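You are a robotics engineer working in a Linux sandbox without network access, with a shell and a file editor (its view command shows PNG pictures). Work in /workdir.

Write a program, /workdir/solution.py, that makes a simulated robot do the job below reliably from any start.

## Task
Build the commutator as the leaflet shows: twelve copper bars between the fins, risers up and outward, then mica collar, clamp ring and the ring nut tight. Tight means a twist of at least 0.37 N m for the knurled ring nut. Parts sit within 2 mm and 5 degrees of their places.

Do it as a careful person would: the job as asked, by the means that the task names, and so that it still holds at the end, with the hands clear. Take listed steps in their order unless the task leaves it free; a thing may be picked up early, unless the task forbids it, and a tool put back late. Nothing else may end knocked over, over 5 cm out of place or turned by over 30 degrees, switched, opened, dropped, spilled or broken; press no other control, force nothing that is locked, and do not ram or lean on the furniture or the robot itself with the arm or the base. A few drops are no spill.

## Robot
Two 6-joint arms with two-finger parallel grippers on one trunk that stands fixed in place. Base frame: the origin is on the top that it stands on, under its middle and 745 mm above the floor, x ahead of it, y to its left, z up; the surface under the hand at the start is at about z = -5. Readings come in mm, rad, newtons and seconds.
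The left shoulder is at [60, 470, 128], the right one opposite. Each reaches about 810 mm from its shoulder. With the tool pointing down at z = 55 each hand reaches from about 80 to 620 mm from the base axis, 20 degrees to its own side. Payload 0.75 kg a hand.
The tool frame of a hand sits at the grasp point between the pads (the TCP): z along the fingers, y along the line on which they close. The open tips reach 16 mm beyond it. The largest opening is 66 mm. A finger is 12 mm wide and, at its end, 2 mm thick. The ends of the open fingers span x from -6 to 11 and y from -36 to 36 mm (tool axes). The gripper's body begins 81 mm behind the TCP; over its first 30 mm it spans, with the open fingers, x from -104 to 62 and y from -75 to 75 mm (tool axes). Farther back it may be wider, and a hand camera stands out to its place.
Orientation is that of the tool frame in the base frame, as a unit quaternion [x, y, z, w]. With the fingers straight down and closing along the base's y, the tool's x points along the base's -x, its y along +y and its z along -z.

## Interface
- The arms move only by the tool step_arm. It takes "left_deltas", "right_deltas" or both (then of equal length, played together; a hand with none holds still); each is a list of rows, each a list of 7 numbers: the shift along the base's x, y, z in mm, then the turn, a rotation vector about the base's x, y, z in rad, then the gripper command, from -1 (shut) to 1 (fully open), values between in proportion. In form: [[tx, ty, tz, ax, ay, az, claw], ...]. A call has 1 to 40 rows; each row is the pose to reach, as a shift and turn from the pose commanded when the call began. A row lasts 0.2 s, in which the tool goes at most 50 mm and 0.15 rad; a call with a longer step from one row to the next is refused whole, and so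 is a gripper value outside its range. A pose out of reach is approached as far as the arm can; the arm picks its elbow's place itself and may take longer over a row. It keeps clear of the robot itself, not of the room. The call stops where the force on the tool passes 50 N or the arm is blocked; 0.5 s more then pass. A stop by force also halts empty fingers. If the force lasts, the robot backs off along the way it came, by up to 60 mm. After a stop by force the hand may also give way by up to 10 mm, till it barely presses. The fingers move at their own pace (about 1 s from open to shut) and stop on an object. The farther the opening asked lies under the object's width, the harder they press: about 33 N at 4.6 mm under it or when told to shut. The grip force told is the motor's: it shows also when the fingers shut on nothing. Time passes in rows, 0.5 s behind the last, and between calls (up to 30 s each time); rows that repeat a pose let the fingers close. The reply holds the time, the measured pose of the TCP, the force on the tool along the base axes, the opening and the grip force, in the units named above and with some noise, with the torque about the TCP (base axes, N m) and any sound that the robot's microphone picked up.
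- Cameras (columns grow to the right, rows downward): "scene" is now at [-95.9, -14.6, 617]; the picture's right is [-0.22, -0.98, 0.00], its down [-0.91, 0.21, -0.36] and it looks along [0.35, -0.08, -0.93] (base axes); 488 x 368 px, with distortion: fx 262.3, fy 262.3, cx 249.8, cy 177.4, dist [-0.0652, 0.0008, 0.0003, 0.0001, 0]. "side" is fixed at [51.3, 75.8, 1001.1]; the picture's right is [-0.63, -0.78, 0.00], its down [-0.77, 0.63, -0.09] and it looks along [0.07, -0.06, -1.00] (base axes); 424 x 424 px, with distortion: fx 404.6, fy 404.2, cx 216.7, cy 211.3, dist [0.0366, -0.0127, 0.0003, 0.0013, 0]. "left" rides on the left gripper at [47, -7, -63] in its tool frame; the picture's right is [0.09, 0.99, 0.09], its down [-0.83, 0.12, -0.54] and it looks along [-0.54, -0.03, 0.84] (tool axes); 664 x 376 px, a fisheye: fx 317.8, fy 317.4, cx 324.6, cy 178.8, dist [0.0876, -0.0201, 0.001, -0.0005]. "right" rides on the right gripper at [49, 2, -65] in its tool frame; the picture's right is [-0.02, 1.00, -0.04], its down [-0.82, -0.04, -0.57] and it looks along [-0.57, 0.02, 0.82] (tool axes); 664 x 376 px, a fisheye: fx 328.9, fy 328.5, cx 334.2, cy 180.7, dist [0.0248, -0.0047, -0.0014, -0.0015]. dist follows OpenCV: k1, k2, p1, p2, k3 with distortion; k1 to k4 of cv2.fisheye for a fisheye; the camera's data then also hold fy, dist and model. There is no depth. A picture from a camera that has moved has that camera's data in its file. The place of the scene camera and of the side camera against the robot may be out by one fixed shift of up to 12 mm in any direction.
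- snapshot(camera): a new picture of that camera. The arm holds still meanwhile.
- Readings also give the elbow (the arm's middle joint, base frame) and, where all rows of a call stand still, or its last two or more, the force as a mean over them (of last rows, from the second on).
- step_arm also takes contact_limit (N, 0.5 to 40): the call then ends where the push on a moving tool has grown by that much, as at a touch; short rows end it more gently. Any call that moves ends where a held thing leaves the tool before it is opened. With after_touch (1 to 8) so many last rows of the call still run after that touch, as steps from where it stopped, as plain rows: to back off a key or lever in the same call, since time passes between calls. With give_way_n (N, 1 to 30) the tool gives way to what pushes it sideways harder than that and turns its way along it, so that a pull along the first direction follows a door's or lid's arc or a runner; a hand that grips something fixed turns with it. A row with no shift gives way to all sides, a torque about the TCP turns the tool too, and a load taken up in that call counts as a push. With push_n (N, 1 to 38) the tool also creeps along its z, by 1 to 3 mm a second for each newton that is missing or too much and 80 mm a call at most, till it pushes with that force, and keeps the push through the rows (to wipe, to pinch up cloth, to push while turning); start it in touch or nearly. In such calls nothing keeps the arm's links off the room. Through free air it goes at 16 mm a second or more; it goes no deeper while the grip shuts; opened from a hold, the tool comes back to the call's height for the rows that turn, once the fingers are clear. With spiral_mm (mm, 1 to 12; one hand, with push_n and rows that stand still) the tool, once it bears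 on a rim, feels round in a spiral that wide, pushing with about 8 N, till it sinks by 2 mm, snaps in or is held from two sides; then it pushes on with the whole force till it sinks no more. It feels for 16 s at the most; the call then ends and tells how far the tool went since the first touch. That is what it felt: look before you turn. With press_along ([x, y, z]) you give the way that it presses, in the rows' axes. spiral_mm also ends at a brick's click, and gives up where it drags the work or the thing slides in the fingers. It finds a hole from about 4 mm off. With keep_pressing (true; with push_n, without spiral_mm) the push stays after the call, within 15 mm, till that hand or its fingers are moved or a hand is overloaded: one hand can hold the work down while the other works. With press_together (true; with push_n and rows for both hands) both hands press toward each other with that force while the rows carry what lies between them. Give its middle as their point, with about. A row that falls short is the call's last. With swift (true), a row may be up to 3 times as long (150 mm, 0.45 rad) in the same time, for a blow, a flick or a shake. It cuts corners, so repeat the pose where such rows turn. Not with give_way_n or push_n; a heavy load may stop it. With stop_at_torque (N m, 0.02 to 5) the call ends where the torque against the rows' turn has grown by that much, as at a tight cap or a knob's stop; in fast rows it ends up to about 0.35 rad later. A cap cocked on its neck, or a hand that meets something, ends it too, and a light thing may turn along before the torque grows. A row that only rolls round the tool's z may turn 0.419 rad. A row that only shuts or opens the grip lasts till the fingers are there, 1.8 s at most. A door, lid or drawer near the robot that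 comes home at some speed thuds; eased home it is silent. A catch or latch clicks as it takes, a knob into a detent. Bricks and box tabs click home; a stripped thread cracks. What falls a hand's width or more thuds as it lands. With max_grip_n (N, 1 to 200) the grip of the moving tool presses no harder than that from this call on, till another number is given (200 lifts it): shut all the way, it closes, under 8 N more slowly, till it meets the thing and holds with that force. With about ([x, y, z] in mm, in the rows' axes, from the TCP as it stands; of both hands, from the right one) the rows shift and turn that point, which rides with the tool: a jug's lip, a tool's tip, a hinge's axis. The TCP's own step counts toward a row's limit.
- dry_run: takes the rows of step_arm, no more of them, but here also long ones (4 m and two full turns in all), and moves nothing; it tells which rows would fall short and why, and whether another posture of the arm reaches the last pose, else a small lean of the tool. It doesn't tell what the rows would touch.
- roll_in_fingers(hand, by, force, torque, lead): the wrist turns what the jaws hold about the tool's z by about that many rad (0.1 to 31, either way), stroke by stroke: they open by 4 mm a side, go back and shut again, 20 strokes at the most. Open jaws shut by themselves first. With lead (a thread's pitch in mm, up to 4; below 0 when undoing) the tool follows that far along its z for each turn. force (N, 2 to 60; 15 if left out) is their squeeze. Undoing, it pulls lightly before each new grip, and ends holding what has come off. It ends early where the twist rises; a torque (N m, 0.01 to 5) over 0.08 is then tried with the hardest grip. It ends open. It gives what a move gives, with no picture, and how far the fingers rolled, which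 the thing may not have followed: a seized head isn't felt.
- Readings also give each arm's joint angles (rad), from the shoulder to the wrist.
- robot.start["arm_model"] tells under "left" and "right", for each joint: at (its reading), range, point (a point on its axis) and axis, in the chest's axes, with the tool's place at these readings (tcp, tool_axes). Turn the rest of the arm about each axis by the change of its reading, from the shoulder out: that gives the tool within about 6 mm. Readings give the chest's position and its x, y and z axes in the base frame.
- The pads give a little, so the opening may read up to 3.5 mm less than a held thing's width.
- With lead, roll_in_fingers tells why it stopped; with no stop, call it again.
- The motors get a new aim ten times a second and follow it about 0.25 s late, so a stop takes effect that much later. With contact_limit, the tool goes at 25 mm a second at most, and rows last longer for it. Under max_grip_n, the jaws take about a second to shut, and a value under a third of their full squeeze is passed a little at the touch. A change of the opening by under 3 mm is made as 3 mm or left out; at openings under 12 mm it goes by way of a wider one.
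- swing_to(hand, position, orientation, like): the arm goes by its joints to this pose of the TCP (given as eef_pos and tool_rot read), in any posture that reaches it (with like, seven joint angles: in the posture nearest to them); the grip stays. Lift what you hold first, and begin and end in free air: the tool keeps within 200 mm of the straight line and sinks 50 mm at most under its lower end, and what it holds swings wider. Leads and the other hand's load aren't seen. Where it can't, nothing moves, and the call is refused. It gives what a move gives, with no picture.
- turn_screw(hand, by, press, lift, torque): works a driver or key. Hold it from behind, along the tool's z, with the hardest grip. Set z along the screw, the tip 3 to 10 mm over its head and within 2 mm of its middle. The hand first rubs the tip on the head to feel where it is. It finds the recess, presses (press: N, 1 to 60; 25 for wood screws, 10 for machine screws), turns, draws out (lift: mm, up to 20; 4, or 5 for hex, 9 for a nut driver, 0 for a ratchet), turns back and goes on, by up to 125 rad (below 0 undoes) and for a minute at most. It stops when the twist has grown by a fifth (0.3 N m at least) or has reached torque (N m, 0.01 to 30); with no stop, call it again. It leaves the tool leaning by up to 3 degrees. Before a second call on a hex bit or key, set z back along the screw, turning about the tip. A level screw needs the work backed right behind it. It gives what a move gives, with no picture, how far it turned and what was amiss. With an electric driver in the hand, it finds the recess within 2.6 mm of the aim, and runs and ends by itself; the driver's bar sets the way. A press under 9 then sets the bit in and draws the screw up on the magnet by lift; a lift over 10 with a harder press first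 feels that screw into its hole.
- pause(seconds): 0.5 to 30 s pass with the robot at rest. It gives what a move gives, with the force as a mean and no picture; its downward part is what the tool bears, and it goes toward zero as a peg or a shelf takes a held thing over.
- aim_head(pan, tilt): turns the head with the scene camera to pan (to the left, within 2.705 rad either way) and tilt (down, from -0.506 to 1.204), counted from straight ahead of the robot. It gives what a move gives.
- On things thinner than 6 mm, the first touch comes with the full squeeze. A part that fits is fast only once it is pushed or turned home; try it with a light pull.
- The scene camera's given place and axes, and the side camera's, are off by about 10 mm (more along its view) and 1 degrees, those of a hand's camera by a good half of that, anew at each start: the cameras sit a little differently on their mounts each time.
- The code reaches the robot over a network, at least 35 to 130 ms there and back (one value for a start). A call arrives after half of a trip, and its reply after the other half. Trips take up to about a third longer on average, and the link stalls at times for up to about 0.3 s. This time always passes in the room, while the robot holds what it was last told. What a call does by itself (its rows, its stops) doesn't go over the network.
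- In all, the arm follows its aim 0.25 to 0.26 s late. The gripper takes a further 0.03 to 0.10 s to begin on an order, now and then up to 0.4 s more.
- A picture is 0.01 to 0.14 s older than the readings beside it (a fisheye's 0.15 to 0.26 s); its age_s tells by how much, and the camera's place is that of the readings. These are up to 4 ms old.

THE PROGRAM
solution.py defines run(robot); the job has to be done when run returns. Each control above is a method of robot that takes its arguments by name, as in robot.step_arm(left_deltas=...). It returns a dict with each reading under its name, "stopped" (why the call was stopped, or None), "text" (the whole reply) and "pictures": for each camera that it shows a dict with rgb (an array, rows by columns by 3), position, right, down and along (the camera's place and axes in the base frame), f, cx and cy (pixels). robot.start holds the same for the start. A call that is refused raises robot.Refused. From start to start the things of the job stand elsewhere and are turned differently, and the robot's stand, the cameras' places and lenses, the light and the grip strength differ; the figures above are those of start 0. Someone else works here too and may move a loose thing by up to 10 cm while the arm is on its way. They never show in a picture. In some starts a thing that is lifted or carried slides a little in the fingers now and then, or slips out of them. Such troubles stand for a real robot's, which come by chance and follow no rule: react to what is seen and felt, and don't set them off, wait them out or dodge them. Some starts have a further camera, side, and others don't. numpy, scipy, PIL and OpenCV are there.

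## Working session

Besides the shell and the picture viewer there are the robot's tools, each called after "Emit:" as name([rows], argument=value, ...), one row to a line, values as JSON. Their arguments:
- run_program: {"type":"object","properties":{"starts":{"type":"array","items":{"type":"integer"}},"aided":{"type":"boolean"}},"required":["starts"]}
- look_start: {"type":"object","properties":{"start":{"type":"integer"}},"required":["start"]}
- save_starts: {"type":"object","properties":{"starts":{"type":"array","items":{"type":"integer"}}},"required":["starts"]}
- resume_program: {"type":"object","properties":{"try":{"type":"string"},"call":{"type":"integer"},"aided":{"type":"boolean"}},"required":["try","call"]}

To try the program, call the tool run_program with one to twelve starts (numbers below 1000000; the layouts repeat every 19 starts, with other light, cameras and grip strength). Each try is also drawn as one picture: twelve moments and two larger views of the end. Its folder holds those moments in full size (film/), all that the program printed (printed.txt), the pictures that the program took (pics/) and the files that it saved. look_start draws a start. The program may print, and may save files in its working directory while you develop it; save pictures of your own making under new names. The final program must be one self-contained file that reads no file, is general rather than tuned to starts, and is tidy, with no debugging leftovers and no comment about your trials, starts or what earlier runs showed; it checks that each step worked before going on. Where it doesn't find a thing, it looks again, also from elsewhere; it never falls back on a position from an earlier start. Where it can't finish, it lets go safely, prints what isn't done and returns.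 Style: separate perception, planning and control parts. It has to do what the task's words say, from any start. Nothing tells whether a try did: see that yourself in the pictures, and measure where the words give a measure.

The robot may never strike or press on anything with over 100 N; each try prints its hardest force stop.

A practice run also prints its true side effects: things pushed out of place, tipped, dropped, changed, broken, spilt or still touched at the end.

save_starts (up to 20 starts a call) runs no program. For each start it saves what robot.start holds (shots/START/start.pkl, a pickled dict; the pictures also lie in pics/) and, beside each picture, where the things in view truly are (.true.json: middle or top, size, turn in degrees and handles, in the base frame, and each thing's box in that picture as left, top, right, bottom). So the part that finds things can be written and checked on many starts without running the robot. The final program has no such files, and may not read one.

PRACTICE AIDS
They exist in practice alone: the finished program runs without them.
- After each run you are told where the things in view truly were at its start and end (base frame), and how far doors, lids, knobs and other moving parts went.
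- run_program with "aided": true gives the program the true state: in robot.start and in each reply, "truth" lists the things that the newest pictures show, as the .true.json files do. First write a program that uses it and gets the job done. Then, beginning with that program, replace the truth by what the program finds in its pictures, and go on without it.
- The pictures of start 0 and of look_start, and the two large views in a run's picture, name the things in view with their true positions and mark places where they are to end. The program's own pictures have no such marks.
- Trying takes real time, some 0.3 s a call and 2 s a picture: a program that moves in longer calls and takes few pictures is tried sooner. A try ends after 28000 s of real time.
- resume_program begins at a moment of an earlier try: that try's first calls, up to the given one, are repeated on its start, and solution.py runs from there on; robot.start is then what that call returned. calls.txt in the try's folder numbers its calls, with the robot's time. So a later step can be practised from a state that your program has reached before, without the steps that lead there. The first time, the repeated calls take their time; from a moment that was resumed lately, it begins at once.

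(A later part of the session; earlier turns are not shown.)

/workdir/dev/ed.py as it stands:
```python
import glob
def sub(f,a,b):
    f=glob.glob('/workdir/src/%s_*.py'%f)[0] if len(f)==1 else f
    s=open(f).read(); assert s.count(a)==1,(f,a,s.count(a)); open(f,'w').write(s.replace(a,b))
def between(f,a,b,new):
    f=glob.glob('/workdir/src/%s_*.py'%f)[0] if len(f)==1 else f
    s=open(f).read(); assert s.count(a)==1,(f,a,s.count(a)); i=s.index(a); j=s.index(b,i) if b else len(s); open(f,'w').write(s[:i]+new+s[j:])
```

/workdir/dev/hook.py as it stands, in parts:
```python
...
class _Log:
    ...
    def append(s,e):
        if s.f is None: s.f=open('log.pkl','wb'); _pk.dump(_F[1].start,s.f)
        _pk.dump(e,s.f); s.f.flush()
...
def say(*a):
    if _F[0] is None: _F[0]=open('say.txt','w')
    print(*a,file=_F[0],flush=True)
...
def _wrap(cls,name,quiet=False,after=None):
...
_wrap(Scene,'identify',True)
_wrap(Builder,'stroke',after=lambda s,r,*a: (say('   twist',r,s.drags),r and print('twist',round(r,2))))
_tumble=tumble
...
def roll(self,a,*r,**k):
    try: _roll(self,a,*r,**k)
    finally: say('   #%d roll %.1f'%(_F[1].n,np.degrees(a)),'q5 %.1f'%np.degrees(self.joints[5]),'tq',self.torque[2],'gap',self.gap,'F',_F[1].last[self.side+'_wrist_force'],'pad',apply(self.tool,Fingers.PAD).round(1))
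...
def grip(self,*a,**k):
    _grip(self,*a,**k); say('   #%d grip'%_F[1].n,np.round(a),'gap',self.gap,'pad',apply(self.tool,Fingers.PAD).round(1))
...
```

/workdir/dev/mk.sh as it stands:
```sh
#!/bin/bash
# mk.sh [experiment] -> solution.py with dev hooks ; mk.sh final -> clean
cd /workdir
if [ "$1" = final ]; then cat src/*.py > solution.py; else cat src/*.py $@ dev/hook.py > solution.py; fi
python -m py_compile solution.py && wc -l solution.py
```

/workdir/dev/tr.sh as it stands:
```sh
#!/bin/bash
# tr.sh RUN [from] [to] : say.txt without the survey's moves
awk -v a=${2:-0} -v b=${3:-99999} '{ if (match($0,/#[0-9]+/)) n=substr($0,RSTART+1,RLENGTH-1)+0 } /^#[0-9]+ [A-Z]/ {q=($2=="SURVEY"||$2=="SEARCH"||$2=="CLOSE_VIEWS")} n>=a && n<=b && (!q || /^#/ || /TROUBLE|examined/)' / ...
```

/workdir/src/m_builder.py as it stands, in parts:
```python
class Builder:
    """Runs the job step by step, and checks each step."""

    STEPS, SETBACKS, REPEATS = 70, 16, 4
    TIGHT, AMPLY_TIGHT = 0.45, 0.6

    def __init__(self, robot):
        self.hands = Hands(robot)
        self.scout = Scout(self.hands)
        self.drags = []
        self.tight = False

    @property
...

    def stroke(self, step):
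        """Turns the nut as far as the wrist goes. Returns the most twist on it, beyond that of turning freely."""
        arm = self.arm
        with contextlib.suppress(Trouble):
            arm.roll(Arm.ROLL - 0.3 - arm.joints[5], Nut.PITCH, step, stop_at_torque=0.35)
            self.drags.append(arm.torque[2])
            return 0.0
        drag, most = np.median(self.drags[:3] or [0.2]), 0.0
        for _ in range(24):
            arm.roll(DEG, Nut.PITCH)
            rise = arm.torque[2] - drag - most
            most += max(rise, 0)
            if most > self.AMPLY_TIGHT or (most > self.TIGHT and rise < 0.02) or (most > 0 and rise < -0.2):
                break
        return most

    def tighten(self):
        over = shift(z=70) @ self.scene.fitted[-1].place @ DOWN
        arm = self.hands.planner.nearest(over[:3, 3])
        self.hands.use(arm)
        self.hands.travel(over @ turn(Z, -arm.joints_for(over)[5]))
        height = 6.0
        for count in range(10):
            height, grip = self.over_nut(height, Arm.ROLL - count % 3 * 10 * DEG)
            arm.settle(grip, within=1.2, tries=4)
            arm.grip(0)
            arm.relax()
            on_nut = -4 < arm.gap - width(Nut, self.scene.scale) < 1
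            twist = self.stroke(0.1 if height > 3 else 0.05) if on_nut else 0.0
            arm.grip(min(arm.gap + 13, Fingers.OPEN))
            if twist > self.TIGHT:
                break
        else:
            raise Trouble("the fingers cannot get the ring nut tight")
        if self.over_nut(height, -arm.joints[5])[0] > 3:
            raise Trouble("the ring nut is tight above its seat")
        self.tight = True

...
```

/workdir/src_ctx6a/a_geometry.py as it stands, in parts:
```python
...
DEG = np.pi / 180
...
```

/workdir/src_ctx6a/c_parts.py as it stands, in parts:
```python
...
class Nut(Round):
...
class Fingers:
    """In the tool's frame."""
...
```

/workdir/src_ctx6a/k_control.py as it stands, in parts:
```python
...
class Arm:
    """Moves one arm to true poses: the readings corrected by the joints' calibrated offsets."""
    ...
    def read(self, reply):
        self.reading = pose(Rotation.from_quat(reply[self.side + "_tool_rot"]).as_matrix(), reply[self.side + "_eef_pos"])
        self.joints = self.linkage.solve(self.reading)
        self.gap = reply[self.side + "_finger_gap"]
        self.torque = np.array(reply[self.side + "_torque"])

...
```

```bash
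cd /workdir && for d in runs/0{1,2}*; do if grep -q "^twist" $d/printed.txt 2>/dev/null; then echo "$d $(grep '^twist' $d/printed.txt | tr '\n' ' ') | $(grep -E 'roll 1.0' $d/say.txt | sed -e 's/.*q5 \([-0-9.]*\) tq \([-0-9.]*\).*/\2/' | tail -14 | tr '\n' ' ') | $(grep -E 'twist' $d/say.txt | tail -1 | sed 's/np.float64//g' | cut -d[ -f2 | cut -c1-40)"; fi; done
```

```text
runs/020_start11 twist 0.6  | 0.22 0.67 0.76 0.7  | (0.16), (0.15), (0.16), (0.11), (0.16)]
runs/020_start15 twist 0.53  | 0.27 0.67 0.69  | (0.16), (0.18), (0.15), (0.2)]
runs/022_start13 twist 0.53  | 0.16 0.67 0.69  | (0.19), (0.16), (0.16), (0.15), (0.13)]
runs/022_start16 twist 0.71  | 0.16 0.7 0.87  | (0.11), (0.16), (0.16), (0.19), (0.19)]
runs/022_start4 twist 0.61  | 0.38 0.65 0.67 0.72 0.79  | (0.18), (0.19), (0.13), (0.16), (0.15)]
runs/023_start0 twist 0.61  | 0.01 0.5 0.76  | (0.18), (0.15), (0.15), (0.17), (0.21)]
runs/023_start18 twist 0.8  |    plan left 5.21 [274.8 242.5  -5.9   0.    0.  -16.9] lean 0 tilt 0 slant 0 width 18.8 35 roll 1.03 -> [267.4  57.1  11.7   0.    0.  110.6] -1.47 slack 126.0 0.03 0.45 0.96  | (0.16), (0.14), (0.2), (0.17)]
runs/023_start7 twist 0.76  | -0.02 0.6 0.68 0.89  | (0.17), (0.12), (0.13), (0.19), (0.21), 
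runs/024_start20 twist 0.75  | -0.04 0.39 0.87  | (0.12), (0.11), (0.15), (0.14)]
runs/024_start21 twist 0.69  | 0.05 0.42 0.86  | (0.17), (0.16), (0.17), (0.16), (0.17)]
runs/024_start22 twist 0.5  | 0.04 0.46 0.64 0.65  | (0.12), (0.15), (0.22), (0.16), (0.14), 
runs/024_start23 twist 0.54  | 0.15 0.11 0.13 0.16 0.08 0.13 0.12 0.08 0.09 0.12 0.04 0.51 0.69 0.7  | (0.17), (0.16), (0.11), (0.22), (0.16)]
runs/024_start25 twist 0.66  | 0.26 0.61 0.85  | (0.2), (0.18), (0.19), (0.17), (0.2)]
runs/024_start26 twist 0.73  | -0.24 0.41 0.61 0.89  | (0.2), (0.15), (0.16), (0.16), (0.13), (
runs/024_start27 twist 0.74  | 0.04 0.45 0.91  | (0.17), (0.18), (0.16), (0.18)]
runs/024_start28 twist 0.63  | 0.12 0.31 0.79  | (0.16), (0.21), (0.16), (0.12)]
runs/024_start29 twist 0.79  |    plan left 6.36 [240.8 133.2   1.6   0.    0.  -17.9] lean 0 tilt 15 slant 15 width 19.2 35 roll 1.06 -> [351.9 -28.8  19.9   0.    0.   52.5] -0.48 slack 57.0 0.23 0.76 1.01  | (0.24), (0.22), (0.19), (0.18), (0.19)]
runs/024_start37 twist 0.65  |    plan left 5.19 [274.2 245.   -5.6   0.    0.  -15.9] lean 0 tilt 0 slant 0 width 18.8 35 roll 1.01 -> [267.5  59.2  12.3   0.    0.  110.7] -1.48 slack 127.0 0.51 0.82  | (0.15), (0.23), (0.17), (0.2)]
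```

```bash
cd /workdir && python - <<'E'
exec(open('dev/ed.py').read())
between('m','    def stroke(self, step):','    def tighten(self):','''    def twist(self):
        """The torque on the wrist beyond that of turning the nut freely."""
        return self.arm.torque[2] - np.median(self.drags)

    def run_down(self, step):
        """Turns the nut until the wrist can go no farther or the twist rises. Tells whether it rose."""
        arm, angle = self.arm, Arm.ROLL - 0.3 - self.arm.joints[5]
        legs = int(angle / step / (Arm.ROWS - 3)) + 1
        try:
            for _ in range(legs):
                arm.roll(angle / legs, Nut.PITCH, step, stop_at_torque=0.35)
                if self.twist() > 0.15:
                    return True
                self.drags.append(arm.torque[2])
        except Trouble:
            return arm.gap > Arm.EMPTY
        return False

    def wring(self):
        """Turns the nut on by degrees. Returns the most twist that two readings in a row show."""
        twists = [0.0]
        while len(twists) < 16 and min(twists[-2:]) < self.AMPLY_TIGHT:
            self.arm.roll(DEG, Nut.PITCH)
            twists.append(self.twist())
        return max(map(min, twists, twists[1:]))

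''')
sub('m','''            twist = self.stroke(0.1 if height > 3 else 0.05) if on_nut else 0.0
            arm.grip(min(arm.gap + 13, Fingers.OPEN))
            if twist > self.TIGHT:
''','''            tight = on_nut and self.run_down(0.1 if height > 3 else 0.05) and self.wring() > self.TIGHT
            arm.grip(min(arm.gap + 13, Fingers.OPEN))
            if tight:
''')
sub('m','self.drags = []','self.drags = [0.2]')
sub('m','0.45, 0.6','0.42, 0.56')
sub('dev/hook.py',"_wrap(Builder,'stroke'","_wrap(Builder,'wring'")
sub('dev/hook.py',"say('   twist',r,s.drags)","say('   twist',r,np.round(s.drags,2))")
E
dev/tr.sh 024_start27 205 300 | grep -v "examined" | cut -c1-190
```

```text
 #205 find 386 score 0.53 sight 176 [241.2 -140.2 -5.8 -1. 0.1 6.1] vs exp [0. -0. 0.2 0.1 -0.3 0.3]
 #206 r move [242.7 -136.8 51.] left [-0.6 -1.2 -0.3 0.1 -0.1 0.] F [1.0, 0.7, 3.7] gap 36.0 T
 #207 grip [0] gap 18.1 pad [244. -138.5 39.6]
 #208 r move [243.4 -135.5 72.5] left [-0.4 -2. -1.4 -0.1 -0.2 -0.3] F [-0.7, 0.3, -6.0] gap 18.1 
#208 INSERT_BAR 
 #210 r move [264.5 -55.1 127.8] left [-0.4 0.1 -1.6 0. 0.1 0.2] F [-4.1, -7.3, -3.0] gap 18.1 
#210 SEE_HELD
 #211 find 494 score 0.57 sight 175 [260.6 -52.6 73.8 -0.5 -0.1 -85.8] vs exp [-0.1 0. 0.6 0.5 0.2 0.4]
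 #211 find 2007 score 0.42 sight 359 [256.3 -0.5 12.2 0. 0.1 3.8] vs exp [-0.2 -0.4 -0.1 -0.1 0. -0.2]
 #212 r move [264.6 -55.3 109.] left [-0.5 1.5 2.8 0.1 -0.1 0.2] F [-1.1, -2.6, -0.3] gap 18.1 
 #213 r move [264.6 -55.3 109.] left [-1.5 0.1 -0.8 -0.1 0.1 0.2] F [-2.6, -7.4, -3.6] gap 18.1 
 #214 r move [264.6 -55.3 109.] left [-0.7 -0.1 0.5 -0.2 0.1 -0.1] F [1.5, 5.6, 0.7] gap 18.1 
 #215 r move [264.6 -56.3 87.9] left [1.4 -1.1 -1.1 -0.2 -0.2 -0.4] F [0.0, 0.8, 1.4] gap 18.1 T
 #216 r move [263.9 -45.3 87.9] left [-0.4 2. -0.3 0.2 0.2 -0.1] F [-3.3, -12.1, -2.9] gap 18.1 T
 #217 step_arm ['stopped in row 8 (right hand): the held thing left the tool; the commanded pose is now the measured one']
TROUBLE stopped in row 8 (right hand): the held thing left the tool; the commanded pose is now the measured one
#217 FREE
#217 RELEASE 
 #219 grip [8.] gap 7.9 pad [262. -46.8 68.5]
 #220 r move [265.2 -47. 101.5] left [0.3 0.9 5. 0.5 -0.1 -0.1] F [1.0, -0.7, -5.5] gap 7.9 
#220 SEEK copper bar
#220 SURVEY
#267 SEARCH 
#267 SUSPECTS copper bar 
 [[180.0, 157.0, 16.0], [259.0, -43.0, 52.0], [183.0, 201.0, 14.0], [235.0, 160.0, 9.0], [186.0, 248.0, 14.0]]
#267 CLOSE_VIEWS 
#277 SUSPECTS copper bar 
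 [[182.0, 149.0, 9.0], [183.0, 193.0, 9.0], [236.0, 157.0, 6.0], [186.0, 238.0, 11.0], [235.0, 207.0, 6.0]]
#277 IDENTIFY copper bar 
 tumble 0.27 [164.3 143.5 6.9 56.9 3.2 66.6] lean 96
#277 IDENTIFY copper bar 
 tumble 0.23 [214.8 147.7 -3.2 -57.1 -3.5 102.4] lean 87
#277 CLOSE_VIEWS 
#288 SUSPECTS copper bar 
 [[259.0, -41.0, 49.0], [486.0, -78.0, 74.0], [526.0, -76.0, 51.0], [579.0, -66.0, 18.0]]
#288 IDENTIFY copper bar 
 tumble 0.47 [257.5 -43.4 12.3 2.4 -0.4 -84.4] lean 2
#288 CHOOSE copper bar 
 plan right 4.97 [181.4 -237. -5.7 0. 0. 6.2] lean 0 tilt 0 slant 0 width 19.1 35 roll -0.55 -> [236.8 -40.1 12.3 0. 0. -116.] 1.67 slack 123.0
#288 TAKE 
 #291 r move [183.9 -233.7 86.1] left [1.3 1.8 0.9 -0.2 0. -0.2] F [0.0, 1.1, 3.3] gap 35.5 
 #292 find 386 score 0.51 sight 163 [182.3 -237.1 -4.8 -0.7 0.1 6.] vs exp [0.9 -0.3 0.9 -0.2 -0.7 -0.2]
 #293 r move [184. -233.7 68.] left [-1.6 -0.8 -0.3 0.3 -0.1 0.1] F [2.2, 0.1, 3.4] gap 35.5 
 #294 r move [184. -233.7 68.] left [0.2 -0.9 0.3 -0.1 0.1 0.1] F [2.9, 5.4, 0.0] gap 35.5 
 #295 find 386 score 0.44 sight 175 [182.5 -237.2 -5.1 -0.6 0.5 6.] vs exp [0.2 -0.1 -0.2 -0.4 0.2 -0.]
 #296 r move [184.5 -233.4 51.7] left [0. -0.1 0.2 0. -0. 0.1] F [-0.4, 1.9, 2.7] gap 35.5 T
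 #297 grip [0] gap 18.1 pad [185. -237.3 39.5]
 #298 r move [184.6 -234.2 72.4] left [0.1 -1.9 -0.6 -0.4 -0.1 -0.1] F [1.6, 0.8, -3.6] gap 18.1 
#298 INSERT_BAR 
 #300 r move [234. -50.9 127.1] left [1.8 -0.1 0.4 -0.2 0.2 0.] F [-2.5, -6.3, -1.8] gap 18.1 
#300 SEE_HELD
```

```bash
cd /workdir && rm -rf runs/00* runs/01[0-5]* && echo "DROP.update(p={Bar:.15,Collar:1,ClampRing:1,Nut:1},seed=2)" > tmp/o.py && dev/mk.sh dev/e10.py tmp/o.py
```

```text
2054 solution.py
```

Emit:
run_program(starts=[9,12,16,32,34,35])

```text
start 9: the program ran to its end; ended at 3146 s after 1196 calls; force stops 0; side effects: none; picture: runs/025_start9/film.png
truly, at the start (base frame, mm): copper bar middle [121.0, 251.0, 22.0], turned 8.0 degrees; copper bar middle [127.0, 209.0, 22.0], turned 20.0 degrees; copper bar middle [133.0, 166.0, 22.0], turned 14.0 degrees; copper bar middle [187.0, 260.0, 22.0], turned 8.0 degrees; copper bar middle [193.0, 218.0, 22.0], turned 8.0 degrees; copper bar middle [198.0, 175.0, 22.0], turned 8.0 degrees; copper bar middle [157.0, -76.0, 22.0], turned 8.0 degrees; copper bar middle [163.0, -118.0, 22.0], turned 8.0 degrees; copper bar middle [169.0, -161.0, 22.0], turned 8.0 degrees; copper bar middle [223.0, -67.0, 22.0], turned 8.0 degrees; copper bar middle [229.0, -109.0, 22.0], turned 8.0 degrees; copper bar middle [235.0, -151.0, 22.0], turned 8.0 degrees; mica collar middle [363.0, -240.0, 2.0], turned 18.0 degrees; steel clamp ring middle [353.0, -47.0, 4.0], turned -77.0 degrees; knurled ring nut middle [353.0, 145.0, -1.0], turned -98.0 degrees; leaflet middle [510.0, 134.0, 131.0], turned -80.0 degrees
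truly, at the end (base frame, mm): copper bar middle [189.0, 104.0, 39.0], turned 97.0 degrees; copper bar middle [170.0, 96.0, 39.0], turned 127.0 degrees; copper bar middle [157.0, 79.0, 39.0], turned 157.0 degrees; copper bar middle [227.0, 89.0, 39.0], turned 38.0 degrees; copper bar middle [236.0, 69.0, 39.0], turned 9.0 degrees; copper bar middle [210.0, 102.0, 39.0], turned 68.0 degrees; copper bar middle [162.0, 38.0, 39.0], turned -141.0 degrees; copper bar middle [220.0, 31.0, 39.0], turned -52.0 degrees; copper bar middle [180.0, 26.0, 39.0], turned -112.0 degrees; copper bar middle [200.0, 23.0, 39.0], turned -82.0 degrees; copper bar middle [233.0, 48.0, 39.0], turned -21.0 degrees; copper bar middle [154.0, 58.0, 39.0], turned -173.0 degrees; mica collar middle [195.0, 64.0, 59.0], turned -119.0 degrees; steel clamp ring middle [195.0, 64.0, 63.0], turned -69.0 degrees; knurled ring nut middle [195.0, 63.0, 81.0], turned 123.0 degrees; leaflet middle [510.0, 134.0, 131.0], turned -80.0 degrees
trouble #144 let go copper bar no 1 at 0.71
trouble #233 something keeps the fingers from a copper bar
trouble #499 let go copper bar no 2 at 0.30
trouble #629 let go copper bar no 3 at 0.91
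trouble #772 let go copper bar no 4 at 0.15
trouble #865 let go mica collar no 5 at 0.24
trouble #951 let go clamp ring no 6 at 0.24
trouble #1045 let go ring nut no 7 at 0.31
twist 0.57
Done: twelve bars, the collar and the clamp ring are fitted, and the ring nut is tight.
cpu 516 MB 251

start 12: the program ran to its end; ended at 7452 s after 2477 calls; force stops 0; side effects: none; picture: runs/025_start12/film.png
truly, at the start (base frame, mm): copper bar middle [247.0, 161.0, 23.0], turned -47.0 degrees; copper bar middle [216.0, 132.0, 23.0], turned -47.0 degrees; copper bar middle [184.0, 103.0, 23.0], turned -47.0 degrees; copper bar middle [292.0, 111.0, 23.0], turned -38.0 degrees; copper bar middle [261.0, 83.0, 23.0], turned -47.0 degrees; copper bar middle [230.0, 54.0, 23.0], turned -47.0 degrees; copper bar middle [181.0, -195.0, 23.0], turned 15.0 degrees; copper bar middle [192.0, -237.0, 23.0], turned 15.0 degrees; copper bar middle [203.0, -278.0, 23.0], turned 15.0 degrees; copper bar middle [245.0, -178.0, 23.0], turned 24.0 degrees; copper bar middle [256.0, -220.0, 23.0], turned 15.0 degrees; copper bar middle [267.0, -261.0, 23.0], turned 14.0 degrees; mica collar middle [335.0, -196.0, 3.0], turned -85.0 degrees; steel clamp ring middle [448.0, 29.0, 5.0], turned 6.0 degrees; knurled ring nut middle [281.0, -405.0, -1.0], turned -91.0 degrees; pocket block middle [235.0, 111.0, 2.0], turned -137.0 degrees
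truly, at the end (base frame, mm): copper bar middle [244.0, -75.0, 40.0], turned 176.0 degrees; copper bar middle [267.0, -41.0, 40.0], turned 117.0 degrees; copper bar middle [308.0, -43.0, 40.0], turned 58.0 degrees; copper bar middle [322.0, -59.0, 40.0], turned 27.0 degrees; copper bar middle [288.0, -36.0, 40.0], turned 88.0 degrees; copper bar middle [251.0, -55.0, 40.0], turned 147.0 degrees; copper bar middle [250.0, -96.0, 40.0], turned -152.0 degrees; copper bar middle [264.0, -112.0, 40.0], turned -122.0 degrees; copper bar middle [304.0, -114.0, 40.0], turned -63.0 degrees; copper bar middle [284.0, -119.0, 40.0], turned -93.0 degrees; copper bar middle [327.0, -79.0, 40.0], turned -3.0 degrees; copper bar middle [321.0, -99.0, 40.0], turned -32.0 degrees; mica collar middle [285.0, -77.0, 60.0], turned -38.0 degrees; steel clamp ring middle [285.0, -76.0, 64.0], turned -35.0 degrees; knurled ring nut middle [286.0, -77.0, 81.0], turned -115.0 degrees; pocket block middle [218.0, -230.0, 2.0], turned -75.0 degrees
trouble #108 let go copper bar no 1 at 0.47
trouble #229 let go copper bar no 2 at 0.49
trouble #328 a copper bar is not where it was seen
trouble #449 a pose is out of reach
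trouble #631 let go copper bar no 3 at 0.60
trouble #833 something keeps the fingers from a copper bar
trouble #900 something keeps the fingers from a copper bar
trouble #990 something keeps the fingers from a copper bar
trouble #1069 something keeps the fingers from a copper bar
trouble #1192 let go mica collar no 4 at 0.36
trouble #1283 let go clamp ring no 5 at 0.69
trouble #1365 the grip missed a clamp ring
trouble #1538 the grip missed a clamp ring
trouble #1715 something keeps the fingers from a clamp ring
trouble #1883 the grip missed a clamp ring
trouble #2057 something keeps the fingers from a clamp ring
trouble #2206 row 18 steps farther than a row can; nothing moved
trouble #2299 let go ring nut no 6 at 0.97
twist 0.72
Done: twelve bars, the collar and the clamp ring are fitted, and the ring nut is tight.
cpu 1785 MB 254

start 16: the program ran to its end; ended at 2833 s after 1104 calls; force stops 0; side effects: none; picture: runs/025_start16/film.png
truly, at the start (base frame, mm): copper bar middle [209.0, 205.0, 23.0], turned -5.0 degrees; copper bar middle [199.0, 165.0, 23.0], turned -14.0 degrees; copper bar middle [189.0, 124.0, 23.0], turned -14.0 degrees; copper bar middle [272.0, 189.0, 23.0], turned -14.0 degrees; copper bar middle [262.0, 149.0, 23.0], turned -14.0 degrees; copper bar middle [252.0, 109.0, 23.0], turned -14.0 degrees; copper bar middle [165.0, -195.0, 23.0], turned 48.0 degrees; copper bar middle [196.0, -223.0, 23.0], turned 48.0 degrees; copper bar middle [227.0, -251.0, 23.0], turned 48.0 degrees; copper bar middle [209.0, -147.0, 23.0], turned 48.0 degrees; copper bar middle [240.0, -175.0, 23.0], turned 48.0 degrees; copper bar middle [270.0, -202.0, 23.0], turned 36.0 degrees; mica collar middle [387.0, 143.0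, 4.0], turned -104.0 degrees; steel clamp ring middle [397.0, -149.0, 6.0], turned -112.0 degrees; knurled ring nut middle [421.0, -246.0, 1.0], turned -76.0 degrees; pocket block middle [215.0, -202.0, 3.0], turned -42.0 degrees
truly, at the end (base frame, mm): copper bar middle [323.0, -21.0, 40.0], turned 8.0 degrees; copper bar middle [258.0, 5.0, 40.0], turned 128.0 degrees; copper bar middle [298.0, 10.0, 40.0], turned 68.0 degrees; copper bar middle [315.0, -2.0, 40.0], turned 39.0 degrees; copper bar middle [246.0, -11.0, 40.0], turned 158.0 degrees; copper bar middle [278.0, 13.0, 40.0], turned 98.0 degrees; copper bar middle [243.0, -32.0, 40.0], turned -173.0 degrees; copper bar middle [268.0, -64.0, 40.0], turned -111.0 degrees; copper bar middle [307.0, -58.0, 40.0], turned -53.0 degrees; copper bar middle [251.0, -51.0, 40.0], turned -142.0 degrees; copper bar middle [289.0, -66.0, 40.0], turned -82.0 degrees; copper bar middle [320.0, -41.0, 40.0], turned -22.0 degrees; mica collar middle [283.0, -26.0, 59.0], turned -117.0 degrees; steel clamp ring middle [282.0, -26.0, 63.0], turned -157.0 degrees; knurled ring nut middle [283.0, -26.0, 80.0], turned -145.0 degrees; pocket block middle [214.0, -203.0, 3.0], turned -42.0 degrees
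trouble #84 stopped in row 4 (left hand): the held thing left the tool; the commanded pose is now the 
trouble #176 let go copper bar no 1 at 0.95
trouble #328 stopped in row 4 (right hand): the held thing left the tool; the commanded pose is now the
trouble #538 let go copper bar no 2 at 0.83
trouble #694 let go mica collar no 3 at 0.76
trouble #828 let go clamp ring no 4 at 0.12
trouble #922 let go ring nut no 5 at 0.10
twist 0.64
Done: twelve bars, the collar and the clamp ring are fitted, and the ring nut is tight.
cpu 375 MB 250

start 32: the program ran to its end; ended at 2545 s after 988 calls; force stops 0; side effects: none; picture: runs/025_start32/film.png
truly, at the start (base frame, mm): copper bar middle [-3.0, 201.0, 23.0], turned 19.0 degrees; copper bar middle [11.0, 160.0, 23.0], turned 28.0 degrees; copper bar middle [24.0, 121.0, 23.0], turned 6.0 degrees; copper bar middle [60.0, 222.0, 23.0], turned 19.0 degrees; copper bar middle [73.0, 182.0, 23.0], turned 30.0 degrees; copper bar middle [87.0, 142.0, 23.0], turned 19.0 degrees; copper bar middle [200.0, -149.0, 23.0], turned -8.0 degrees; copper bar middle [194.0, -191.0, 23.0], turned -8.0 degrees; copper bar middle [188.0, -233.0, 23.0], turned -8.0 degrees; copper bar middle [265.0, -158.0, 23.0], turned -8.0 degrees; copper bar middle [259.0, -200.0, 23.0], turned -8.0 degrees; copper bar middle [253.0, -242.0, 23.0], turned -8.0 degrees; mica collar middle [242.0, 239.0, 3.0], turned -133.0 degrees; steel clamp ring middle [370.0, -130.0, 5.0], turned -81.0 degrees; knurled ring nut middle [218.0, -334.0, 0.0], turned -93.0 degrees; pocket block middle [221.0, -195.0, 2.0], turned -98.0 degrees
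truly, at the end (base frame, mm): copper bar middle [180.0, 12.0, 40.0], turned 157.0 degrees; copper bar middle [177.0, -9.0, 40.0], turned -173.0 degrees; copper bar middle [193.0, 29.0, 40.0], turned 127.0 degrees; copper bar middle [234.0, 34.0, 40.0], turned 67.0 degrees; copper bar middle [250.0, 20.0, 40.0], turned 37.0 degrees; copper bar middle [213.0, 37.0, 40.0], turned 97.0 degrees; copper bar middle [258.0, 1.0, 40.0], turned 7.0 degrees; copper bar middle [202.0, -42.0, 40.0], turned -113.0 degrees; copper bar middle [186.0, -28.0, 40.0], turned -142.0 degrees; copper bar middle [255.0, -20.0, 40.0], turned -24.0 degrees; copper bar middle [242.0, -36.0, 40.0], turned -53.0 degrees; copper bar middle [223.0, -45.0, 40.0], turned -83.0 degrees; mica collar middle [218.0, -3.0, 60.0], turned -172.0 degrees; steel clamp ring middle [218.0, -3.0, 64.0], turned 153.0 degrees; knurled ring nut middle [218.0, -4.0, 81.0], turned 23.0 degrees; pocket block middle [222.0, -195.0, 2.0], turned -98.0 degrees
trouble #212 let go copper bar no 1 at 0.34
trouble #425 let go mica collar no 2 at 0.30
trouble #511 let go clamp ring no 3 at 0.79
trouble #760 let go ring nut no 4 at 0.54
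trouble #811 a ring nut is out of reach
twist 0.49
Done: twelve bars, the collar and the clamp ring are fitted, and the ring nut is tight.
cpu 318 MB 254

start 34: the program ran to its end; ended at 1903 s after 797 calls; force stops 0; side effects: none; picture: runs/025_start34/film.png
truly, at the start (base frame, mm): copper bar middle [145.0, 319.0, 31.0], turned 9.0 degrees; copper bar middle [152.0, 275.0, 31.0], turned 9.0 degrees; copper bar middle [159.0, 231.0, 31.0], turned -2.0 degrees; copper bar middle [213.0, 331.0, 31.0], turned 9.0 degrees; copper bar middle [221.0, 286.0, 31.0], turned 9.0 degrees; copper bar middle [228.0, 242.0, 31.0], turned 12.0 degrees; copper bar middle [235.0, -147.0, 31.0], turned -14.0 degrees; copper bar middle [225.0, -191.0, 31.0], turned -14.0 degrees; copper bar middle [214.0, -234.0, 31.0], turned -20.0 degrees; copper bar middle [304.0, -163.0, 31.0], turned -24.0 degrees; copper bar middle [292.0, -208.0, 31.0], turned -14.0 degrees; copper bar middle [281.0, -251.0, 31.0], turned -14.0 degrees; mica collar middle [316.0, 218.0, 10.0], turned -110.0 degrees; steel clamp ring middle [351.0, -91.0, 12.0], turned -98.0 degrees; knurled ring nut middle [380.0, -219.0, 6.0], turned -86.0 degrees; pocket block middle [181.0, 280.0, 9.0], turned -81.0 degrees
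truly, at the end (base frame, mm): copper bar middle [262.0, 90.0, 49.0], turned 100.0 degrees; copper bar middle [241.0, 81.0, 49.0], turned 129.0 degrees; copper bar middle [228.0, 63.0, 49.0], turned 158.0 degrees; copper bar middle [302.0, 75.0, 49.0], turned 40.0 degrees; copper bar middle [284.0, 88.0, 49.0], turned 70.0 degrees; copper bar middle [312.0, 54.0, 49.0], turned 9.0 degrees; copper bar middle [226.0, 41.0, 49.0], turned -171.0 degrees; copper bar middle [254.0, 8.0, 49.0], turned -111.0 degrees; copper bar middle [235.0, 20.0, 49.0], turned -140.0 degrees; copper bar middle [309.0, 32.0, 49.0], turned -21.0 degrees; copper bar middle [296.0, 14.0, 49.0], turned -51.0 degrees; copper bar middle [276.0, 5.0, 49.0], turned -81.0 degrees; mica collar middle [269.0, 47.0, 70.0], turned -100.0 degrees; steel clamp ring middle [269.0, 48.0, 74.0], turned -115.0 degrees; knurled ring nut middle [269.0, 48.0, 92.0], turned -141.0 degrees; pocket block middle [181.0, 280.0, 9.0], turned -81.0 degrees
trouble #212 let go copper bar no 1 at 0.96
trouble #408 let go mica collar no 2 at 0.24
trouble #496 a clamp ring is not where it was seen
trouble #554 let go clamp ring no 3 at 0.42
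trouble #642 let go ring nut no 4 at 0.79
twist 0.64
Done: twelve bars, the collar and the clamp ring are fitted, and the ring nut is tight.
cpu 167 MB 248

start 35: the program ran to its end; ended at 2038 s after 810 calls; force stops 0; side effects: none; picture: runs/025_start35/film.png
truly, at the start (base frame, mm): copper bar middle [209.0, 205.0, 23.0], turned -5.0 degrees; copper bar middle [199.0, 165.0, 23.0], turned -14.0 degrees; copper bar middle [189.0, 124.0, 23.0], turned -14.0 degrees; copper bar middle [272.0, 189.0, 23.0], turned -14.0 degrees; copper bar middle [262.0, 149.0, 23.0], turned -14.0 degrees; copper bar middle [252.0, 109.0, 23.0], turned -14.0 degrees; copper bar middle [165.0, -195.0, 23.0], turned 48.0 degrees; copper bar middle [196.0, -223.0, 23.0], turned 48.0 degrees; copper bar middle [227.0, -251.0, 23.0], turned 48.0 degrees; copper bar middle [209.0, -147.0, 23.0], turned 48.0 degrees; copper bar middle [240.0, -175.0, 23.0], turned 48.0 degrees; copper bar middle [270.0, -202.0, 23.0], turned 36.0 degrees; mica collar middle [387.0, 143.0, 4.0], turned -104.0 degrees; steel clamp ring middle [397.0, -149.0, 6.0], turned -112.0 degrees; knurled ring nut middle [421.0, -246.0, 1.0], turned -76.0 degrees; pocket block middle [226.0, 158.0, 3.0], turned -104.0 degrees
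truly, at the end (base frame, mm): copper bar middle [278.0, 14.0, 40.0], turned 95.0 degrees; copper bar middle [258.0, 5.0, 40.0], turned 128.0 degrees; copper bar middle [246.0, -11.0, 40.0], turned 157.0 degrees; copper bar middle [323.0, -21.0, 40.0], turned 8.0 degrees; copper bar middle [315.0, -2.0, 40.0], turned 39.0 degrees; copper bar middle [298.0, 11.0, 40.0], turned 69.0 degrees; copper bar middle [243.0, -32.0, 40.0], turned -173.0 degrees; copper bar middle [268.0, -63.0, 40.0], turned -112.0 degrees; copper bar middle [308.0, -58.0, 40.0], turned -53.0 degrees; copper bar middle [251.0, -51.0, 40.0], turned -142.0 degrees; copper bar middle [288.0, -66.0, 40.0], turned -82.0 degrees; copper bar middle [320.0, -42.0, 40.0], turned -22.0 degrees; mica collar middle [283.0, -27.0, 59.0], turned 119.0 degrees; steel clamp ring middle [283.0, -26.0, 63.0], turned -150.0 degrees; knurled ring nut middle [283.0, -26.0, 80.0], turned -170.0 degrees; pocket block middle [214.0, -203.0, 3.0], turned -42.0 degrees
trouble #146 let go copper bar no 1 at 0.74
trouble #215 stopped in row 6 (right hand): the held thing left the tool; the commanded pose is now the
trouble #546 let go mica collar no 2 at 0.49
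trouble #633 let go clamp ring no 3 at 0.96
twist 0.62
Done: twelve bars, the collar and the clamp ring are fitted, and the ring nut is tight.
cpu 236 MB 251
```

```bash
cd /workdir; grep -E "roll|twist" runs/025_start32/say.txt | grep -v plan | tail -22 | cut -c1-130; echo; dev/tr.sh 025_start16 74 86; echo;  dev/tr.sh 025_start16 320 329; echo; dev/tr.sh 025_start35 205 216
```

```text
   #951 roll 54.0 q5 -84.6 tq 0.17 gap 42.1 F [-2.1, -5.2, -7.3] pad [218.6  -5.8  84.1]
   #952 roll 54.0 q5 -30.9 tq 0.18 gap 42.1 F [0.8, -0.8, -3.2] pad [218.9  -5.9  84.1]
   #953 roll 54.0 q5 22.8 tq 0.15 gap 42.1 F [-0.2, -0.9, -1.9] pad [218.7  -5.6  84. ]
   #954 roll 54.0 q5 76.5 tq 0.22 gap 42.1 F [3.7, 9.3, 4.2] pad [218.8  -5.7  83.9]
   #955 roll 54.0 q5 130.2 tq 0.17 gap 42.1 F [2.3, 6.9, 3.2] pad [218.5  -5.5  83.4]
   #966 roll 52.1 q5 -85.8 tq -0.2 gap 42.2 F [0.8, 2.5, 0.4] pad [215.6  -4.5  83.9]
   #967 roll 1.0 q5 -85.8 tq 0.19 gap 42.2 F [1.5, 2.7, 0.7] pad [215.6  -4.5  83.9]
   #968 roll 1.0 q5 -85.6 tq 0.64 gap 42.2 F [3.9, 7.7, 3.2] pad [215.6  -4.5  83.9]
   #969 roll 1.0 q5 -84.9 tq 0.66 gap 42.3 F [3.0, 8.4, 4.8] pad [215.4  -4.3  83.8]
   #970 roll 1.0 q5 -83.7 tq 0.67 gap 42.4 F [1.2, 0.3, -1.6] pad [215.1  -4.3  83.8]
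   #971 roll 1.0 q5 -82.7 tq 0.7 gap 42.5 F [2.8, 6.4, 1.9] pad [215.   -3.9  83.6]
   #972 roll 1.0 q5 -81.5 tq 0.64 gap 42.6 F [-0.5, -1.2, -4.0] pad [214.7  -3.7  83.6]
   #973 roll 1.0 q5 -80.6 tq 0.62 gap 42.7 F [-2.2, -6.1, -3.7] pad [214.1  -3.6  83.7]
   #974 roll 1.0 q5 -79.3 tq 0.63 gap 42.7 F [-1.7, -3.8, -4.2] pad [213.9  -3.3  83.7]
   #975 roll 1.0 q5 -78.5 tq 0.57 gap 42.8 F [1.4, 2.9, -3.1] pad [213.8  -3.   83.6]
   #976 roll 1.0 q5 -77.9 tq 0.54 gap 42.8 F [0.4, 0.9, -2.5] pad [213.7  -2.8  83.6]
   #977 roll 1.0 q5 -76.8 tq 0.58 gap 42.9 F [1.7, 4.9, -1.1] pad [213.4  -2.6  83.5]
   #978 roll 1.0 q5 -75.5 tq 0.53 gap 42.9 F [2.7, 8.3, -0.2] pad [213.2  -2.   83.6]
   #979 roll 1.0 q5 -74.5 tq 0.48 gap 42.9 F [1.5, 5.0, -0.7] pad [212.9  -1.7  83.6]
   #980 roll 1.0 q5 -72.6 tq 0.12 gap 42.5 F [1.6, 9.8, 0.9] pad [212.6  -1.2  83.5]
   #981 roll 1.0 q5 -71.9 tq 0.2 gap 42.4 F [-0.1, 2.4, -4.0] pad [212.5  -0.9  83.5]
   twist 0.49000000000000005 [0.2  0.24 0.18 0.18 0.21 0.15 0.23 0.19 0.16 0.18 0.24 0.16 0.17 0.13 0.16 0.16 0.17 0.18 0.15 0.22 

 #74 l move [266.5 -32.8 138.7] left [1. 1. -0.7 0.5 0. -0.1] F [-2.7, 5.6, -0.7] gap 66.1 
#75 SEE_HUB 
#75 SEE_HUB 
#75 SEE_HUB 
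 #75 find 2007 score 0.56 sight 1007 [279.3 -25.2 14.1 0.3 0.3 8.1] vs exp [-0.4 -0.4 0.1 -0.2 0.3 0.1]
 cal True [279.7 -24.3 14.1 0. 0. 8.] 0.9699 [array([0.4, 0.2, 0.3, -1.8, 0.7, -2.7]), array([1.3, 0.8, -0.6, -2.9, 0.2, 2.5])]
#75 SEARCH 
#75 CHOOSE copper bar 
 plan left 5.24 [206.4 207.2 -2.4 0. 0. -2.5] lean 0 tilt 0 slant 0 width 17.7 34 roll 0.6 -> [273.9 16.9 14.1 0. 0. 98.] -1.21 slack 87.0
#75 TAKE 
 #77 l move [209. 204.1 86.] left [0.7 -1.5 0.2 -0.1 -0.1 -0.3] F [-0.8, -0.9, 3.2] gap 36.0 
 #78 find 386 score 0.65 sight 168 [206.6 207.1 -2.4 0. 0. -4.7] vs exp [0.1 -0.1 -0. -0. 0. -2.3]
 #79 l move [209. 204. 67.] left [-0.1 0.4 0.2 0.4 0.1 0.2] F [1.0, -1.4, 2.8] gap 33.1 
 #80 find 386 score 0.59 sight 180 [206.5 206.9 -2.5 0.4 0.4 -5.4] vs exp [-0. -0.2 -0.1 -0.4 0.4 -0.6]
 #81 l move [209.3 204.1 50.9] left [-0.4 -0.5 0.2 0.1 0.4 -0.2] F [-1.4, -1.2, 2.8] gap 33.1 T
 #82 grip [0] gap 16.8 pad [209.2 208.3 37.8]
 #83 l move [209. 205.3 70.8] left [-0.3 0.4 0.6 0. -0. 0.] F [-0.1, -0.2, -7.2] gap 16.8 
#83 INSERT_BAR 
 #84 step_arm ['stopped in row 4 (left hand): the held thing left the tool; the commanded pose is now the measured one']
TROUBLE stopped in row 4 (left hand): the held thing left the tool; the commanded pose is now the measured one
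#84 FREE
#84 RELEASE 
 #86 grip [8.] gap 8.1 pad [210.9 206.8 95.9]

 #321 r move [194.2 -216. 86.2] left [-0.1 -0.5 -0.8 -0. -0.1 0.1] F [0.9, 1.0, 4.8] gap 36.0 
 #322 find 386 score 0.70 sight 145 [194.7 -219.5 -2.7 0.3 -0.1 48.2] vs exp [0.3 0.3 -0.6 0.3 0.1 -0.8]
 #323 r move [194.6 -215.7 66.7] left [1.3 0.4 0.5 -0. 0. 0.1] F [0.3, 1.8, 2.6] gap 33.1 
 #324 find 386 score 0.68 sight 169 [195. -219.5 -2.5 0.1 0. 47.6] vs exp [0.3 -0.2 0.2 -0.2 -0. -0.6]
 #325 r move [194.7 -215.5 50.8] left [0.2 0.8 -0.1 0.2 0.1 0.1] F [1.0, 1.2, 4.1] gap 33.1 T
 #326 grip [0] gap 16.8 pad [196.6 -218.7 39.4]
 #327 r move [194.3 -216.6 72.4] left [0.1 1.7 0. 0.1 0.1 0.] F [-1.1, -0.2, -7.3] gap 16.8 
#327 INSERT_BAR 
 #328 step_arm ['stopped in row 4 (right hand): the held thing left the tool; the commanded pose is now the measured one']
TROUBLE stopped in row 4 (right hand): the held thing left the tool; the commanded pose is now the measured one
#328 FREE
#328 RELEASE 

#205 SUSPECTS copper bar 
 [[179.0, -3.0, 6.0]]
#205 IDENTIFY copper bar 
 tumble 0.57 [191. 19.4 2.2 -19.5 -53.9 -20.2] lean 91
#205 CHOOSE copper bar 
 plan right 8.09 [191. 19.4 2.2 -19.5 -53.9 -20.2] lean 91 tilt 105 slant 22 width 15.1 23 roll 0.22 RESCUE
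#205 TAKE 
 #207 r move [173.5 28.5 44.] left [-1.9 0.3 -1.6 -0. -0.3 0.] F [0.7, 3.8, 4.6] gap 36.1 
 #208 find 386 score 0.69 sight 156 [190.6 18.2 0.5 -19.3 -53.9 -19.9] vs exp [-0.4 -1.6 1.3 -0.1 0.3 -2.1]
 #209 r move [177.4 20.9 25.2] left [0.7 0.2 1.6 0.3 0.2 0.1] F [2.2, 17.0, -1.6] gap 23.2 
 #210 r move [177.4 20.9 25.2] left [0.8 0.2 1.1 0.2 0.1 0.1] F [0.7, 9.8, -2.9] gap 23.2 
 #211 find 386 score 0.71 sight 173 [190.8 18.1 1.4 -19.7 -53.8 -20.6] vs exp [0.5 0.8 -0. 0.6 -0.7 0.4]
 #212 r move [179.9 15.7 10.9] left [-0.3 0.5 0.7 -0.1 -0.3 0.3] F [2.8, 16.8, -2.1] gap 23.2 T
 #213 grip [0] gap 14.1 pad [180.9 9.3 0.4]
 #214 r move [180.5 15.3 32.1] left [0.4 -2. -2.1 -0.4 0. 0.] F [-0.6, 0.5, -5.5] gap 14.1 
#214 HAND_OVER
 #215 step_arm ['stopped in row 6 (right hand): the held thing left the tool; the commanded pose is now the measured one']
TROUBLE stopped in row 6 (right hand): the held thing left the tool; the commanded pose is now the measured one
#215 FREE
#215 RELEASE 
```

```bash
cd /workdir && grep -B3 "TROUBLE stopped.*held thing" runs/0{16,17,18,19,20,21,22,23,24,25}*/say.txt 2>/dev/null | grep -v "step_arm\|TROUBLE" | sed -e 's/  */ /g' -e 's/runs.//' -e 's/say.txt//' | cut -c1-150
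```

```text
016_start15/- #228 r move [ 296.3 -248.8 62.1] left [ 0.2 0.8 0.2 0.1 -0.2 0.1] F [1.9, -0.7, 3.0] gap 36.1 Tz 0.03 
016_start15/- #229 grip [0] gap 18.2 pad [ 295.8 -252.3 50. ]
--
023_start0/- #71 l move [129. 218.7 74.8] left [-0.2 0.8 -0.7 0.2 0.1 -0. ] F [0.5, 0.2, -5.9] gap 17.4 Tz -0.04 
023_start0/-#71 INSERT_BAR 
--
023_start0/- #644 l move [107.2 55.6 36.6] left [-0.7 0.2 0.6 -0.1 0.2 -0.1] F [0.9, -0.6, -7.0] gap 19.7 Tz -0.01 
023_start0/-#644 SET_DOWN
--
023_start18/- #812 grip [0] gap 44.8 pad [ 376.7 -202.7 -3.8]
--
024_start23/- #529 grip [0] gap 43.3 pad [317.6 -44.2 85.8]
024_start23/-#530 STROKE 
--
024_start27/- #215 r move [264.6 -56.3 87.9] left [ 1.4 -1.1 -1.1 -0.2 -0.2 -0.4] F [0.0, 0.8, 1.4] gap 18.1 Tz -0.03 T
024_start27/- #216 r move [263.9 -45.3 87.9] left [-0.4 2. -0.3 0.2 0.2 -0.1] F [-3.3, -12.1, -2.9] gap 18.1 Tz 0.08 T
--
025_start16/- #83 l move [209. 205.3 70.8] left [-0.3 0.4 0.6 0. -0. 0. ] F [-0.1, -0.2, -7.2] gap 16.8 Tz 0.0 
025_start16/-#83 INSERT_BAR 
--
025_start16/- #327 r move [ 194.3 -216.6 72.4] left [0.1 1.7 0. 0.1 0.1 0. ] F [-1.1, -0.2, -7.3] gap 16.8 Tz -0.01 
025_start16/-#327 INSERT_BAR 
--
025_start35/- #214 r move [180.5 15.3 32.1] left [ 0.4 -2. -2.1 -0.4 0. 0. ] F [-0.6, 0.5, -5.5] gap 14.1 Tz -0.08 
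025_start35/-#214 HAND_OVER
```

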